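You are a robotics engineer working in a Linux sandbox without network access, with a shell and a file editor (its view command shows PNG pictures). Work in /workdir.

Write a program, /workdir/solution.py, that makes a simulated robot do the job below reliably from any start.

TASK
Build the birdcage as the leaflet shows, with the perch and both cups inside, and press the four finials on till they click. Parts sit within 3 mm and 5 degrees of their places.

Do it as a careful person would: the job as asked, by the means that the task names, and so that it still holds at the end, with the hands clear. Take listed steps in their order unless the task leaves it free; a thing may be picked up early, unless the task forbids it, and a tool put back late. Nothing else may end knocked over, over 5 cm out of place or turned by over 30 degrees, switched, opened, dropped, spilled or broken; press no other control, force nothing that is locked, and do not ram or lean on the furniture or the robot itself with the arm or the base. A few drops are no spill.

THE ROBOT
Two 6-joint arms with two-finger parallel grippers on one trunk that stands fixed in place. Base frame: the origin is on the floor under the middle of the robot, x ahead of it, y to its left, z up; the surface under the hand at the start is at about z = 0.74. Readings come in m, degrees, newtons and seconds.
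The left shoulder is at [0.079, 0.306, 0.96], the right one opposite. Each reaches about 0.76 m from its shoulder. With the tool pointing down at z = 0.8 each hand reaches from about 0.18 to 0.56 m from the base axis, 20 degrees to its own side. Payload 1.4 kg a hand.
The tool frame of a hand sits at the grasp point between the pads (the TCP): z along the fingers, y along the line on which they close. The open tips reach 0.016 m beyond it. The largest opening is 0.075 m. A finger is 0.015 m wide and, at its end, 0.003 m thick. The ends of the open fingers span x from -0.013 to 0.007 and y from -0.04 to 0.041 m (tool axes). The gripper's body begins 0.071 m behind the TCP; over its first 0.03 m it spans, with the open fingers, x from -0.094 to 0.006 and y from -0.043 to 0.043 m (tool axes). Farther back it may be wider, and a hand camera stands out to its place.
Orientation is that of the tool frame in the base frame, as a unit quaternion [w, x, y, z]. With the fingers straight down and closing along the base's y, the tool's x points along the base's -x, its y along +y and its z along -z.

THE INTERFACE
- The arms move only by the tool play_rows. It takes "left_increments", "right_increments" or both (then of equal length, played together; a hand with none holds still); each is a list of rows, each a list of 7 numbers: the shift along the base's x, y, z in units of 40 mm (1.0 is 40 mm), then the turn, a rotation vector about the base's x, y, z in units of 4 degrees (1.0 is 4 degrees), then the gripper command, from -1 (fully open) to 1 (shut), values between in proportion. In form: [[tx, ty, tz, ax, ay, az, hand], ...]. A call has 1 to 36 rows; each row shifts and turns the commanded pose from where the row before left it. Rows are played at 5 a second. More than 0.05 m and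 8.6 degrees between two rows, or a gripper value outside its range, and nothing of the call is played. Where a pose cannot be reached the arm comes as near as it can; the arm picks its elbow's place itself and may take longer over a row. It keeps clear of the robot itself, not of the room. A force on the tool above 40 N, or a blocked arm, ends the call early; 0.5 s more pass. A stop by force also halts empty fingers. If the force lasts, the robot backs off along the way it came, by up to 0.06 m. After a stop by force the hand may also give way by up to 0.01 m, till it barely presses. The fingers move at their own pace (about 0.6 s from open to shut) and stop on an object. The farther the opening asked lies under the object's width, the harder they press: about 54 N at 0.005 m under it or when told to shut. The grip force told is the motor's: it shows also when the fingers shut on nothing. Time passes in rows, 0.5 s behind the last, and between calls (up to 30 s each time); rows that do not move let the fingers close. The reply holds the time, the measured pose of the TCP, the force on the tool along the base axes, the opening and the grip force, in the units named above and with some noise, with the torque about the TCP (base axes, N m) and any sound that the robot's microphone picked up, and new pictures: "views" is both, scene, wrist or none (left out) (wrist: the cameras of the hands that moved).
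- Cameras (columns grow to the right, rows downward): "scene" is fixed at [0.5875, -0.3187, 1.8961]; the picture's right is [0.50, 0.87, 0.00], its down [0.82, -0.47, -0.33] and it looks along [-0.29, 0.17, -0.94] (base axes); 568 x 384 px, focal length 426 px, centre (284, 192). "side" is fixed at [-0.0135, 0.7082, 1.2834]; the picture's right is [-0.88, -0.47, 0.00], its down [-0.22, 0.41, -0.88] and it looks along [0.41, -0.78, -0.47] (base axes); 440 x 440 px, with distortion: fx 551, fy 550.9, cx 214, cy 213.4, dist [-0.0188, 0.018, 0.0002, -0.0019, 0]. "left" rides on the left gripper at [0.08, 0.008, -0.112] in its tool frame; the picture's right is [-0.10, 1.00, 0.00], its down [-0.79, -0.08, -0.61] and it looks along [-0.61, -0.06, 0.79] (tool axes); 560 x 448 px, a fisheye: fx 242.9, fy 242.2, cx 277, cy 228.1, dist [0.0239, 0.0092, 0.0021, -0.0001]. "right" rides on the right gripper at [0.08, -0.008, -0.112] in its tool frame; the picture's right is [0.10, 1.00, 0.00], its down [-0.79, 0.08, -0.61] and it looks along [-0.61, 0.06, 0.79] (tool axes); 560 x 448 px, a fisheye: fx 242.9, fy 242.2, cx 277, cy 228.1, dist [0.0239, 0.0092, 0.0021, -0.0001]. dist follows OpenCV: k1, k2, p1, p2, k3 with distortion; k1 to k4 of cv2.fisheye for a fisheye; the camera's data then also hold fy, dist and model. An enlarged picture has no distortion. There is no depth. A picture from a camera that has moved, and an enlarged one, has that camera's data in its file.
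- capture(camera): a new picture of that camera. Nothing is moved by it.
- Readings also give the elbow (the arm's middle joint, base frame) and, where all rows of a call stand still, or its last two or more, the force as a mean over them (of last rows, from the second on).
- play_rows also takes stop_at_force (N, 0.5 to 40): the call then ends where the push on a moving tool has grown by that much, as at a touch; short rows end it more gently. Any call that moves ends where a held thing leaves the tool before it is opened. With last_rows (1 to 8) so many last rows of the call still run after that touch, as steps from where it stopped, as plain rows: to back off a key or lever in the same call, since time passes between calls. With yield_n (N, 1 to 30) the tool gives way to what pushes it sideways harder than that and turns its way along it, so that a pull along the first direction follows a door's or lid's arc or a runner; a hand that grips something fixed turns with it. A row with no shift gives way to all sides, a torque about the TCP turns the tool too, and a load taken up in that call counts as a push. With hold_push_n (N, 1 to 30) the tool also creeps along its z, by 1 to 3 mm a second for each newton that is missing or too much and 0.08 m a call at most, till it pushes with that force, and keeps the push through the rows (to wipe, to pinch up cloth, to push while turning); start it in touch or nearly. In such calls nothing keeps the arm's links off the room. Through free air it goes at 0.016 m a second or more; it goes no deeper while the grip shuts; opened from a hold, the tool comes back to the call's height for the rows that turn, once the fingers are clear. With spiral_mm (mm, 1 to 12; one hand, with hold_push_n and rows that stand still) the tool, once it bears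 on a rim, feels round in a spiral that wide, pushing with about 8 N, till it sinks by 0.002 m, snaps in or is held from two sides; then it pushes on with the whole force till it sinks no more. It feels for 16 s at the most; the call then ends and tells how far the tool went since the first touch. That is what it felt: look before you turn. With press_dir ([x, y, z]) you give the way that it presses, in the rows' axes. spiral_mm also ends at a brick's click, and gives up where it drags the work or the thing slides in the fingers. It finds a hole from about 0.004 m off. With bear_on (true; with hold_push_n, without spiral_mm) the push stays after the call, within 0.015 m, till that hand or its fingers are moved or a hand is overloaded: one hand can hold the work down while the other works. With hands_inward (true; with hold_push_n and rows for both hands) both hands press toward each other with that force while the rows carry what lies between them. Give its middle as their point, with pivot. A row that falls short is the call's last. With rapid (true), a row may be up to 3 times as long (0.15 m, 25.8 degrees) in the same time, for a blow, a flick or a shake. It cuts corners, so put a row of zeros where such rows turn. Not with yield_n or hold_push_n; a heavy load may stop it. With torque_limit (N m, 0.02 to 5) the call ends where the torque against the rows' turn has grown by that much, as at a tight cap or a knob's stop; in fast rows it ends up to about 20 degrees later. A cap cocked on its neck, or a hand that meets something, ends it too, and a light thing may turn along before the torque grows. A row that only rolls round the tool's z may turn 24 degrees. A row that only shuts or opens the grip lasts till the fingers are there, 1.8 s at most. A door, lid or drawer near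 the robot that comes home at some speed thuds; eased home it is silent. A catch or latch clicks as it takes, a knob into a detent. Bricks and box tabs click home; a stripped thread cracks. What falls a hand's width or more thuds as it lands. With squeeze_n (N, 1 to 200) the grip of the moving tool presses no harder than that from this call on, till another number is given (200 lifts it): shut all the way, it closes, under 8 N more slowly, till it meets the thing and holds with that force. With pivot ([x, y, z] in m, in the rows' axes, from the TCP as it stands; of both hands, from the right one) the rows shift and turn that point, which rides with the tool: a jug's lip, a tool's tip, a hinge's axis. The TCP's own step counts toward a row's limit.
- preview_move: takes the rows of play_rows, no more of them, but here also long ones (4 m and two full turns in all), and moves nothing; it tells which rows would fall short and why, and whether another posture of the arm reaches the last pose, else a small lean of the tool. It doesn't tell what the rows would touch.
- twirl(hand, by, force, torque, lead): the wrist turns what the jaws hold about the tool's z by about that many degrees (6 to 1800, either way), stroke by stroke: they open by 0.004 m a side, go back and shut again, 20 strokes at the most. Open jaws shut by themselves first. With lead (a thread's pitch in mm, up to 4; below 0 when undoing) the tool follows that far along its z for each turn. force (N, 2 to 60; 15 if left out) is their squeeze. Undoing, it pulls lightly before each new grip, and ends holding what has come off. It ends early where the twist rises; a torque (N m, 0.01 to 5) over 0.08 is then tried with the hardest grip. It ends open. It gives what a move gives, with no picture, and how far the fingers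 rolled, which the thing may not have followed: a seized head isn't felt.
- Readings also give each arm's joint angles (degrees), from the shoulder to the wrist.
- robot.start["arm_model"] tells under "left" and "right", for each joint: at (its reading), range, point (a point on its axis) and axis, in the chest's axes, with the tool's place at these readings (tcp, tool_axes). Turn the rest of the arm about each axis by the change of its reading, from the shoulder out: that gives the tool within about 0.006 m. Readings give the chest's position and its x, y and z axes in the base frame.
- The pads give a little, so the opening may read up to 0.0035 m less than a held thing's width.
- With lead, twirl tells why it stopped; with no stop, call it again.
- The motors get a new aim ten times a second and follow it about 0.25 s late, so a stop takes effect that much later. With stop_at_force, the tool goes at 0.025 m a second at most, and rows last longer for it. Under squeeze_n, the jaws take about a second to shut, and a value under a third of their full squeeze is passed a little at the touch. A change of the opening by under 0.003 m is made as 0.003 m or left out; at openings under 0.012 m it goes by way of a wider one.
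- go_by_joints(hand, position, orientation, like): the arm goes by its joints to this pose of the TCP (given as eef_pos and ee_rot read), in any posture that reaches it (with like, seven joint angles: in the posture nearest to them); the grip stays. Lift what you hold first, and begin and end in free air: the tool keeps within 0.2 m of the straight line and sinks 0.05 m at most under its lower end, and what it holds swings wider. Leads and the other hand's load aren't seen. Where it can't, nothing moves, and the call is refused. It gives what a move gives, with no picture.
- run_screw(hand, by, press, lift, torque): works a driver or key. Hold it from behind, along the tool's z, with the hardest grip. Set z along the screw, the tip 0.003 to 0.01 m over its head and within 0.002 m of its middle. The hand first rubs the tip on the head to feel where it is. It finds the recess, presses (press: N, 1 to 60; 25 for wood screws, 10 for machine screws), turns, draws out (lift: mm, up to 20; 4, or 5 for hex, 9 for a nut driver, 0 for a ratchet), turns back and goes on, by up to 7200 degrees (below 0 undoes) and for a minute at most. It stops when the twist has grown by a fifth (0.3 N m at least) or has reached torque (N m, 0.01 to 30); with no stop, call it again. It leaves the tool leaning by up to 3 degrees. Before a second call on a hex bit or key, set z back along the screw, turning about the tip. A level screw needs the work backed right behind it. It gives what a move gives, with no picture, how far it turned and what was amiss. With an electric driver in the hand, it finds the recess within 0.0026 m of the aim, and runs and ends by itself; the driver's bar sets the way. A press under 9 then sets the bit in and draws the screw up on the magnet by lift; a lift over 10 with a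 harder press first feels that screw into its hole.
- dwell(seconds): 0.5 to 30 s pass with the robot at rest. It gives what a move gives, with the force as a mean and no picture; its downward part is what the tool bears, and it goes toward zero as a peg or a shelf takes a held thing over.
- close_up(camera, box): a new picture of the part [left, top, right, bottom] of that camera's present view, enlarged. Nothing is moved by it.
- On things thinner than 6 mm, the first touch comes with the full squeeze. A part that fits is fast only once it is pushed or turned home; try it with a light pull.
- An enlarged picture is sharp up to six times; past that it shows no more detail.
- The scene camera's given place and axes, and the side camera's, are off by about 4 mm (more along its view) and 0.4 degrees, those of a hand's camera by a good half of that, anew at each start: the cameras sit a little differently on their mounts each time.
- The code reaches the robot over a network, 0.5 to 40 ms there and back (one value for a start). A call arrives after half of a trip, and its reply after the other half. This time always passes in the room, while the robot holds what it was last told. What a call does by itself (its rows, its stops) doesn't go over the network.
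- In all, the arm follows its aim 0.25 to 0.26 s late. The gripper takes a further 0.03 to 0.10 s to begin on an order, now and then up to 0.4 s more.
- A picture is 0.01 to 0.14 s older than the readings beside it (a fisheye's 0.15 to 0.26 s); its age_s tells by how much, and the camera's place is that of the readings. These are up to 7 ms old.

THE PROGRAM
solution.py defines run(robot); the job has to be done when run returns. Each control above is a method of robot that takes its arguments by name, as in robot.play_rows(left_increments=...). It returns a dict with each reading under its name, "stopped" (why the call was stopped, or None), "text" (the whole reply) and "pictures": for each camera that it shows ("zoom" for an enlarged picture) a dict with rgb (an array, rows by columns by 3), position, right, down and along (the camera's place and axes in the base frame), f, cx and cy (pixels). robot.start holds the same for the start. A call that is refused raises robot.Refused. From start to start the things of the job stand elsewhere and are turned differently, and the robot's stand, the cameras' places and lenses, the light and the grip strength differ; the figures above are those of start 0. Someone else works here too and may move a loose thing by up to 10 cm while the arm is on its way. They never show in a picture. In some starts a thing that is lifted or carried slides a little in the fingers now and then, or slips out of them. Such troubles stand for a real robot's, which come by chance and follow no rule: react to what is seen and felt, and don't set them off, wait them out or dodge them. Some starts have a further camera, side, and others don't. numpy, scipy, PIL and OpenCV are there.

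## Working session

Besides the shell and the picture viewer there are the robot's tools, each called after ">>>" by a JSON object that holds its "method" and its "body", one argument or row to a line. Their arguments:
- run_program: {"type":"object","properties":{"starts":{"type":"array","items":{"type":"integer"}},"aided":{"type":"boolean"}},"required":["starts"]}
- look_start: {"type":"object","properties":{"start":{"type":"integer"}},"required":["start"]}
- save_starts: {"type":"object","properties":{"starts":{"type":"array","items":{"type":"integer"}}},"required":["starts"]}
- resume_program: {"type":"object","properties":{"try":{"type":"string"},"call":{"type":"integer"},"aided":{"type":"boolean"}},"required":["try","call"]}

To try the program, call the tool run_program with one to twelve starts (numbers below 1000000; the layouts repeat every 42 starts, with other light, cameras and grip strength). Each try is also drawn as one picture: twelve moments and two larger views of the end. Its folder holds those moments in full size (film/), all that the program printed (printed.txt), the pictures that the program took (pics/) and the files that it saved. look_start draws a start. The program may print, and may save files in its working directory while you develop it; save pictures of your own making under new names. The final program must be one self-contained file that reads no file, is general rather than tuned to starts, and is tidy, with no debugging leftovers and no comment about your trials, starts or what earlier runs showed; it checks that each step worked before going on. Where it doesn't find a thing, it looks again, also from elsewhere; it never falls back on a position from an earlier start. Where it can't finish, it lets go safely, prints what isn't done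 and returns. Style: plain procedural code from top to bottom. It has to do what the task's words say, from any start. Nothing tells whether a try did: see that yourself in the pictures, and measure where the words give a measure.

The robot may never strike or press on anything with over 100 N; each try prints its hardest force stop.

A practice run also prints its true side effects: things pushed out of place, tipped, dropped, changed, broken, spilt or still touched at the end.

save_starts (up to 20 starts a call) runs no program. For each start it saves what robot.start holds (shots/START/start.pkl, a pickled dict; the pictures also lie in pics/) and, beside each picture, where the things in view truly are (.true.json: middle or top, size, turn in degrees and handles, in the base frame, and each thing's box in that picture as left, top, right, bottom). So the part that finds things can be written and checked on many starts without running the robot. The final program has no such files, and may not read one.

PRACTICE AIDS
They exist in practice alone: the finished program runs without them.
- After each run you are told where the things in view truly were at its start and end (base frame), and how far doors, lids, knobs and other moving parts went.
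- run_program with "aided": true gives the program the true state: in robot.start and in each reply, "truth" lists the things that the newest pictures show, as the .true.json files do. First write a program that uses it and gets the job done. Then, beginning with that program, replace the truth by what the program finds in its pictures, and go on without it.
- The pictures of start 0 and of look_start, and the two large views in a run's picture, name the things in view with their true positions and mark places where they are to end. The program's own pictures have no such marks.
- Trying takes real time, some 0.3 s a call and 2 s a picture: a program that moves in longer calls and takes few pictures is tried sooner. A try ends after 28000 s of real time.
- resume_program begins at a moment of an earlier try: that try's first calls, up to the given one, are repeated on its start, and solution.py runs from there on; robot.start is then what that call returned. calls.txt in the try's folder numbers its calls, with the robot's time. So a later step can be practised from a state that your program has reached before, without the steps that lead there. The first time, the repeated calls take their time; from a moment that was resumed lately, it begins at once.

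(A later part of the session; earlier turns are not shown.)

View /tmp/m.png

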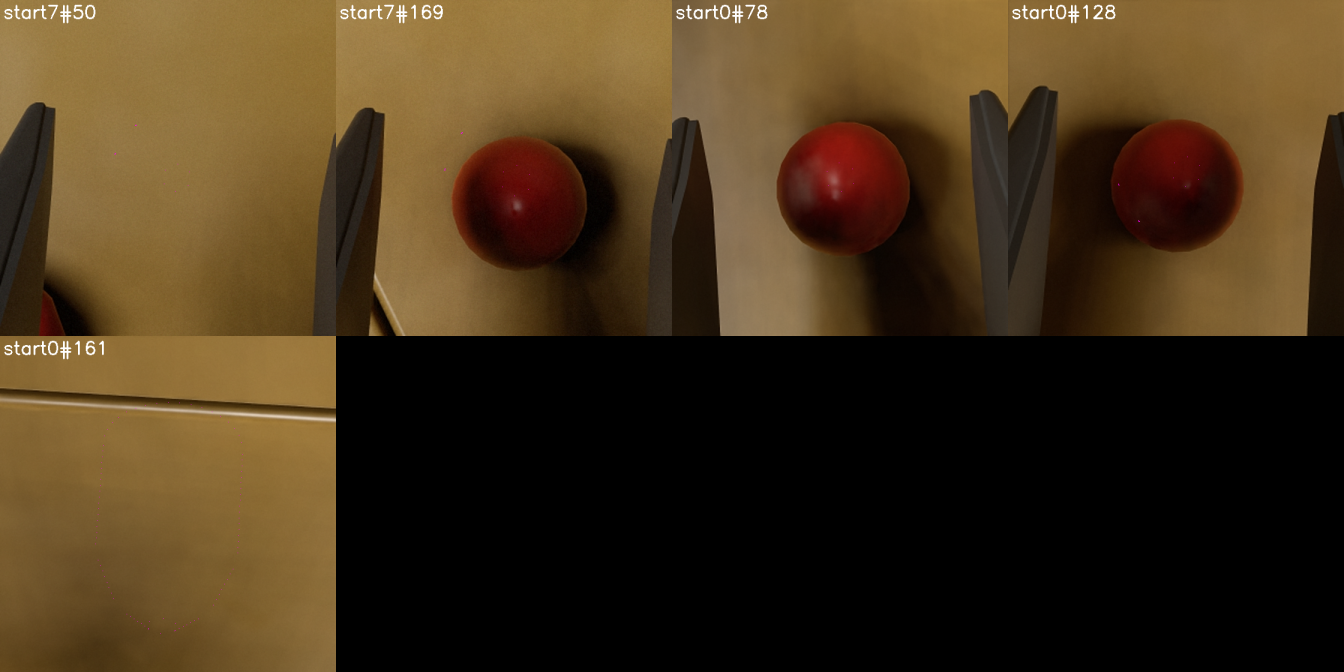

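```bash
cd /workdir; ls; ls runs | tail -20; wc -l src/*.py tools/*
```

```text
exp
my
pics
runs
shots
solution.py
src
start0
tools
007_start7
008_start7
009_start1
009_start20
009_start24
009_start7
010_start20
010_start24
010_start7
011_start11
011_start27
012_start17
012_start3
012_start31
013_start0
013_start20
013_start7
014_start0
014_start20
014_start7
    84 src/10_geometry.py
    10 src/15_colours.py
    79 src/20_shapes.py
   183 src/25_parts.py
   121 src/30_arms.py
   255 src/40_vision.py
   185 src/50_motion.py
   115 src/55_looking.py
   159 src/60_survey.py
   219 src/70_planning.py
   156 src/75_handling.py
   146 src/80_fitting.py
   102 src/90_job.py
     7 tools/build.sh
    23 tools/dev.py
    98 tools/devtail.py
    13 tools/ed.py
     3 tools/lg.sh
    78 tools/mock.py
     4 tools/mockall.sh
    12 tools/mont.py
     7 tools/mv.py
    39 tools/shapefit.py
     7 tools/truth.py
  2105 total
```

```bash
cd /workdir; cat src/10_geometry.py src/15_colours.py src/20_shapes.py src/25_parts.py
```

```text
"""Build the birdcage of the leaflet with two arms, guided by models fitted to the pictures."""
import contextlib
import itertools

import cv2
import numpy as np
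from scipy.spatial import ConvexHull
from scipy.spatial.transform import Rotation

MM = 0.001
DEG = np.pi / 180
TABLE = 0.74
X, Y, Z = np.eye(3)
RNG = np.random.default_rng(1)


# ---------------------------------------------------------------- geometry

def unit(v):
    return v / np.maximum(np.linalg.norm(v, axis=-1, keepdims=True), 1e-12)


def norm(v):
    return np.linalg.norm(v, axis=-1)


def turn(vector):
    """The pose that turns about the origin by a rotation vector."""
    T = np.eye(4)
    T[:3, :3] = cv2.Rodrigues(np.array(vector, float))[0]
    return T


def shift(*vector):
    T = np.eye(4)
    T[:3, 3] = np.ravel(vector)
    return T


def about(point, vector):
    return shift(point) @ turn(vector) @ shift(-np.asarray(point))


def place(x, y, z, yaw=0.0):
    return shift(x, y, z) @ turn(yaw * Z)


def inv(T):
    return np.linalg.inv(T)


def apply(T, points):
    return np.asarray(points) @ T[:3, :3].T + T[:3, 3]


def rotation_of(T):
    return Rotation.from_matrix(T[:3, :3]).as_rotvec()


def yaw_of(T):
    return np.arctan2(T[1, 0] - T[0, 1], T[0, 0] + T[1, 1])


def angle(a, b):
    return np.arccos(np.clip(unit(a) @ unit(b), -1, 1))


def wrap(a, period=2 * np.pi):
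    return (a + period / 2) % period - period / 2


def twist(vector):
    """The pose of a small motion (shift, turn about the base's origin)."""
    v, w = np.asarray(vector[:3]), np.asarray(vector[3:])
    return shift(v + np.cross(w, v) / 2 + np.cross(w, np.cross(w, v)) / 6) @ turn(w)


def freedom(T, shifts=(0, 0, 0), turns=(0, 0, 0)):
    """Twists along and about the axes of a frame, scaled by their spreads (mm, degrees)."""
    rows = [np.r_[T[:3, k] * s * MM, 0, 0, 0] for k, s in enumerate(shifts) if s]
    rows += [np.r_[np.cross(T[:3, 3], T[:3, k]), T[:3, k]] * s * DEG for k, s in enumerate(turns) if s]
    return np.array(rows).reshape(-1, 6)


# Hue, its half width and soft rim (degrees); least and most saturation; least and most brightness.
HUES = {'teal': (176, 28, 14, 0.2, 1.0, 0.06, 9), 'red': (0, 12, 8, 0.5, 1.0, 0.06, 9),
        'blue': (228, 20, 12, 0.25, 1.0, 0.02, 9), 'yellow': (39, 11, 8, 0.62, 1.0, 0.1, 9),
        'wood': (27, 8, 6, 0.42, 1.0, 0.08, 9), 'cream': (45, 180, 1, 0.0, 0.42, 0.3, 9),
        'brown': (14, 14, 8, 0.3, 0.8, 0.03, 0.7), 'black': (0, 180, 1, 0.0, 1.0, 0.001, 0.22)}
COLOURS = list(HUES)
FAINT = 0.12         # an edge of this slope counts half
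PIXEL_NOISE = 1.0


# ---------------------------------------------------------------- shapes (in mm)

def shape():
    """Solids hide things, blocks are kept clear of; edges and turned outlines show in pictures."""
    return {'solids': [], 'blocks': [], 'edges': [], 'turned': []}


def solid(part, corners):
    corners = np.array(corners, float) * MM
    planes = np.unique(ConvexHull(corners).equations.round(6), axis=0)
    middle = (corners.min(0) + corners.max(0)) / 2
    part['solids'].append({'planes': planes, 'corners': corners, 'middle': middle,
                           'radius': norm(corners - middle).max()})


def edge(part, a, b, face1, face2, colour, step=3.0):
    """A straight outer edge between two faces, given by their normals."""
    a, b = np.array(a, float), np.array(b, float)
    count = max(3, int(norm(b - a) / step))
    for s in (np.arange(count) + 1) / (count + 1):
        part['edges'].append(np.r_[(a + s * (b - a)) * MM, unit(b - a), face1, face2, COLOURS.index(colour)])


def box(part, low, high, colour=None, step=3.0, skip=()):
    """A box; with a colour it has edges too, except round the faces in skip (as '-z')."""
    solid(part, list(itertools.product(*zip(low, high))))
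    for k in range(3 if colour else 0):
        i, j = (k + 1) % 3, (k + 2) % 3
        for si, sj in itertools.product((0, 1), repeat=2):
            if '-+'[si] + 'xyz'[i] in skip or '-+'[sj] + 'xyz'[j] in skip:
                continue
            a, b = np.array(low, float), np.array(high, float)
            a[i] = b[i] = (low, high)[si][i]
            a[j] = b[j] = (low, high)[sj][j]
            edge(part, a, b, np.eye(3)[i] * (2 * si - 1), np.eye(3)[j] * (2 * sj - 1), colour, step)


def outline(part, corners, z, face, colour, step=3.0):
    """The rim of a level face: its corners go round with the material on their left."""
    for a, b in zip(corners, corners[1:] + corners[:1]):
        edge(part, (*a, z), (*b, z), face, unit(np.array([b[1] - a[1], a[0] - b[0], 0.0])), colour, step)


def square_hole(part, x, y, z, width, colour):
    h = width / 2
    outline(part, [(x - h, y - h), (x - h, y + h), (x + h, y + h), (x + h, y - h)], z, Z, colour, 2.0)


def circle(part, middle, radius, face, wall, colour, count=24, axis=Z):
    """A round edge; face and wall are normals as (outward, along the axis)."""
    u = np.roll(axis, 1)
    for a in np.arange(count) * 2 * np.pi / count:
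        out = u * np.cos(a) + np.cross(axis, u) * np.sin(a)
        part['edges'].append(np.r_[(np.array(middle) + radius * out) * MM, np.cross(axis, out),
                                   face[0] * out + face[1] * axis, wall[0] * out + wall[1] * axis,
                                   COLOURS.index(colour)])


def turned(part, middle, profile, colour, axis=Z, step=1.5):
    """A convex body of revolution; profile lists (radius, height) from its foot up."""
    u, profile = np.roll(axis, 1), np.array(profile, float)
    ring = [u * np.cos(a) + np.cross(axis, u) * np.sin(a) for a in np.arange(12) * np.pi / 6]
    solid(part, [np.array(middle) + r * out + h * axis for r, h in profile for out in ring])
    for a, b in zip(profile, profile[1:]):
        count = max(1, int(norm(b - a) / step))
        normal = unit(np.array([b[1] - a[1], a[0] - b[0]]))
        for s in (np.arange(count) + 0.5) / count:
            r, h = a + s * (b - a)
            part['turned'].append(np.r_[(np.array(middle) + h * axis) * MM, axis, r * MM, normal,
                                        COLOURS.index(colour)])


def finish(part, *blocks):
    part['blocks'] = np.array(blocks, float).reshape(-1, 2, 3) * MM
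    part['edges'] = np.array(part['edges']).reshape(-1, 13)
    part['turned'] = np.array(part['turned']).reshape(-1, 10)
    return part


# ---------------------------------------------------------------- the kit (in mm)

CORNERS = [(-90, -65), (90, -65), (90, 65), (-90, 65)]    # of the floor, whose +y is the perch's side
PERCH_HOLE = (0, 18)
RECESSES = {'seed cup': (-50, -28), 'water cup': (50, -28)}
FLOOR_TOP, RECESS_DEPTH, POST_HEIGHT, PANEL_HEIGHT, ROOF_PLATE = 24, 8, 130, 128, 8


def floor_shape():
    part = shape()
    box(part, (-106, -81, 0), (106, 81, FLOOR_TOP), 'teal')
    for x, y in CORNERS:
        square_hole(part, x, y, FLOOR_TOP, 15, 'teal')
    square_hole(part, *PERCH_HOLE, FLOOR_TOP, 13, 'teal')
    for x, y in RECESSES.values():
        circle(part, (x, y, FLOOR_TOP), 18.5, (0, 1), (-1, 0), 'teal', 40)
    return finish(part, ((-106, -81, 0), (106, 81, FLOOR_TOP)))


def post_shape():
    """From its shoulder up; the grooves face +x and +y."""
    part, g, top = shape(), 4.5, POST_HEIGHT
    rim = [(-10, -10), (10, -10), (10, -g), (5, -g), (5, g), (10, g), (10, 10), (g, 10), (g, 5), (-g, 5),
           (-g, 10), (-10, 10)]
    outline(part, rim, top, Z, 'wood', 1.5)
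    outline(part, rim, 0, -Z, 'wood', 1.5)
    for i in (0, 1, 2, 5, 6, 7, 10, 11):
        a, b, c = (np.array([*rim[(i + k) % 12], 0.0]) for k in (-1, 0, 1))
        edge(part, b, b + top * Z, unit(np.cross(b - a, Z)), unit(np.cross(c - b, Z)), 'wood', 4)
    for low, high in (((-10, -10), (5, 5)), ((-10, -10), (10, -g)), ((-10, -10), (-g, 10)), ((g, g), (10, 10))):
        box(part, (*low, 0), (*high, top))
    box(part, (-7, -7, -16), (7, 7, 0), 'wood', 1.5, ('+z',))
    turned(part, (0, 0, top), [(4, 0), (4, 17.5), (2.4, 20)], 'wood')
    circle(part, (0, 0, top + 20), 2.4, (0, 1), (0.8, 0.6), 'wood', 8)
    return finish(part, ((-10, -10, 0), (10, 10, top)), ((-7, -7, -16), (7, 7, 0)), ((-4, -4, top), (4, 4, top + 20)))


def panel_shape(width):
    part, h, top = shape(), width / 2, PANEL_HEIGHT
    box(part, (-h, -4, top - 14), (h, 4, top), 'cream', 4, ('-x', '+x'))
    box(part, (-h, -4, 0), (h, 4, 22), 'cream', 4, ('-x', '+x'))
    for k in (-1, 1):
        box(part, (min(k * h, k * (h - 10)), -4, 0), (max(k * h, k * (h - 10)), 4, top), 'cream', 4, ('-z', '+z'))
        edge(part, (k * h, -4, top), (k * h, 4, top), k * X, Z, 'cream', 2)
        edge(part, (k * h, -4, 0), (k * h, 4, 0), k * X, -Z, 'cream', 2)
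    return finish(part, ((-h, -4, 0), (h, 4, top)))


def perch_shape():
    """From its shoulder up; the bar runs along x."""
    part = shape()
    box(part, (-6, -6, -15), (6, 6, 0), 'wood', 1.5, ('+z',))
    box(part, (-8, -8, 0), (8, 8, 7), 'wood', 2)
    turned(part, (0, 0, 0), [(6, 7), (6, 59.5)], 'wood', Z, 3)
    turned(part, (0, 0, 59.5), [(6.5, -58), (6.5, 58)], 'wood', X, 4)
    for k in (-1, 1):
        circle(part, (58 * k, 0, 59.5), 6.5, (0, k), (1, 0), 'wood', 16, X)
    return finish(part, ((-7, -7, -15), (7, 7, 53)), ((-58, -6, 53), (58, 6, 66)))


def cup_shape(colour):
    part = shape()
    turned(part, (0, 0, 0), [(18, 0), (18, 32)], colour)
    circle(part, (0, 0, 0), 18, (0, -1), (1, 0), colour, 40)
    circle(part, (0, 0, 32), 18, (0, 1), (1, 0), colour, 48)
    circle(part, (0, 0, 32), 15, (0, 1), (-1, 0), colour, 40)
    return finish(part, ((-16, -16, 0), (16, 16, 32)))


def roof_shape():
    part = shape()
    box(part, (-103, -78, 0), (103, 78, ROOF_PLATE), 'teal')
    for x, y in CORNERS:
        circle(part, (x, y, ROOF_PLATE), 4.5, (0, 1), (-1, 0), 'teal', 16)
    turned(part, (0, 0, 0), [(13, 62), (13, 76), (8, 81)], 'wood')
    circle(part, (0, 0, 81), 8, (0, 1), (0.7, 0.7), 'wood', 16)
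    solid(part, [(x, y, z) for x in (-68, 68) for y, z in ((-54, 8), (54, 8), (-7, 52), (7, 52))])
    return finish(part, ((-103, -78, 0), (103, 78, ROOF_PLATE)), ((-68, -50, 8), (68, 50, 26)),
                  ((-68, -30, 26), (68, 30, 44)), ((-68, -7, 44), (68, 7, 52)), ((-11, -11, 52), (11, 11, 81)))


def finial_shape():
    part = shape()
    turned(part, (0, 0, 0), [(9, 0), (9, 15), (6.3, 21.3), (1.9, 25)], 'red', step=0.8)
    circle(part, (0, 0, 0), 9, (0, -1), (1, 0), 'red', 40)
    circle(part, (0, 0, 25), 1.9, (0, 1), (0.7, 0.7), 'red', 6)
    return finish(part, ((-8, -8, 0), (8, 8, 23)))


def rack_shape():
    """The panels' rack with the posts' holder and the perch's stand, from under the first panel."""
    part = shape()
    blocks = [((-96, -15, 0), (96, 153, 18.5)), ((-36, 180, 0), (56, 268, 22)), ((-127, 192, 0), (-83, 236, 22))]
    for low, high in blocks:
        box(part, low, high, 'brown', 5)
    return finish(part, *blocks)


def leaflet_shape():
    """The leaning card, from the middle of its foot."""
    part, face = shape(), unit(np.array([-271, 0, 140.0]))
    solid(part, [(x, y, z) for x, z in ((0, 0), (140, 271), (142, 0)) for y in (-212, 212)])
    edge(part, (0, -212, 0), (0, 212, 0), face, -Z, 'cream', 8)
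    for k in (-1, 1):
        edge(part, (0, 212 * k, 0), (140, 212 * k, 271), face, k * Y, 'cream', 8)
    return finish(part, *[((z * 0.48 - 4, -218, z), (220, 218, z + 30)) for z in range(0, 290, 30)])


def finger_shape(half):
    """Both fingers in the tool's frame at this half opening."""
    part = shape()
    front = [(6.37, 2.6, 14.58), (6.37, 5.28, 0), (6.37, 7.43, -12), (6.37, 13.74, -27), (6.37, 23.3, -50)]
    back = [(-4.51, 0, 14.58), (-17.54, 0, 0), (-27.98, 0, -17), (-38.29, 0, -33), (-80, 0, -50)]
    for side in (1, -1):
        a, b = ([(x, side * (half + y), z) for x, y, z in line] for line in (front, back))
        solid(part, a + b + [(x, side * half, z) for x, _, z in a])
        for k in range(4):
            edge(part, a[k], a[k + 1], X, side * Y, 'black', 1.5)
        for k in range(3):
            edge(part, b[k], b[k + 1], -side * Y, unit(Z - X), 'black', 1.5)
        edge(part, b[0], (6.37, side * half, 14.58), -side * Y, Z, 'black', 1.5)
        edge(part, a[0], (6.37, side * half, 14.58), X, Z, 'black', 1.5)
    return finish(part)


SHAPES = {'floor': floor_shape(), 'rack': rack_shape(), 'roof': roof_shape(), 'perch': perch_shape(),
          'post': post_shape(), 'finial': finial_shape(), 'seed cup': cup_shape('yellow'),
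          'water cup': cup_shape('blue'), 'door panel': panel_shape(169), 'long panel': panel_shape(169),
          'short panel': panel_shape(119), 'leaflet': leaflet_shape()}
IN_RACK = {'door panel': place(0, 0, 0.006), 'long panel': place(0, 0.046, 0.006),
           'short panel 1': place(0, 0.092, 0.006), 'short panel 2': place(0, 0.138, 0.006),
           'post 1': place(-0.018, 0.198, 0.022, -90 * DEG), 'post 2': place(-0.018, 0.25, 0.022, -90 * DEG),
           'post 3': place(0.038, 0.198, 0.022, -90 * DEG), 'post 4': place(0.038, 0.25, 0.022, -90 * DEG),
           'perch': place(-0.105, 0.214, 0.022, 90 * DEG)}

LYING = shift(0, 0, 9 * MM) @ turn(90 * DEG * Y) @ shift(0, 0, -10 * MM)     # a finial, its tip toward x


CUPS = list(RECESSES)
POSTS = [f'post {k}' for k in (1, 2, 3, 4)]
PANELS = ['long panel', 'short panel 1', 'short panel 2', 'door panel']
FINIALS = [f'finial {k}' for k in (1, 2, 3, 4)]
ROUND = range(0, 360, 15)


def seats(spots, z, yaws):
    return np.array([[place(x * MM, y * MM, z * MM, yaw * DEG) for yaw in yaws] for x, y in spots])


# Where each kind of part belongs on the floor, as the leaflet shows it: per seat, the ways it may be turned.
ROOF_LEVEL = FLOOR_TOP + POST_HEIGHT
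SEATS = {**{name: seats([spot], FLOOR_TOP - RECESS_DEPTH, ROUND) for name, spot in RECESSES.items()},
         'perch': seats([PERCH_HOLE], FLOOR_TOP, (0, 180)),
         'post': np.vstack([seats([corner], FLOOR_TOP, [90 * k]) for k, corner in enumerate(CORNERS)]),
         'long panel': seats([(0, 65)], FLOOR_TOP, (0, 180)), 'door panel': seats([(0, -65)], FLOOR_TOP, (0, 180)),
         'short panel': seats([(-90, 0), (90, 0)], FLOOR_TOP, (90, 270)),
         'roof': seats([(0, 0)], ROOF_LEVEL, (0, 180)), 'finial': seats(CORNERS, ROOF_LEVEL + ROOF_PLATE, ROUND)}

# Per kind: the gripped point, the yaws to grip it from, where the pads meet it, its width there, the opening
# to come with, how high to lift it, how far it slides into its seat (mm and degrees), and the squeeze (N).
GRIPS = {'floor': ((0, -28, 20.5), (90, 270), (1, 0, 11), 63, 75, 30, 0, 200),
         'cup': ((0, 0, 20), ROUND, (-2, 0, 6), 36, 56, 30, RECESS_DEPTH, 10),
         'perch': ((0, 0, 59), (0, 180), (-5, 0, -4), 13, 34, 35, 15, 200),
         'post': ((0, 0, 108), (0, 90, 180, 270), (-4, 0, 0), 20, 38, 35, 16, 200),
         'panel': ((0, 0, 121), (0, 180), (-7, 0, -6), 8, 28, 40, POST_HEIGHT, 200),
         'roof': ((0, 0, 69), ROUND, (-3, 0, 4), 26, 50, 30, 20, 200),
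         'finial': ((0, 0, 9), ROUND, (1, 0, 11), 18, 32, 30, 12, 200)}


def kind_of(name):
    return name.rstrip(' 1234')


def shape_of(name):
    return SHAPES[kind_of(name)]


def grip_of(name):
    point, yaws, pad, width, opening, lift, depth, squeeze = GRIPS[kind_of(name).split()[-1]]
    return {'point': np.array(point) * MM, 'yaws': np.array(yaws) * DEG, 'pad': np.array(pad) * MM, 'width': width * MM,
            'opening': opening * MM, 'lift': lift * MM, 'depth': depth * MM, 'squeeze': squeeze}
```

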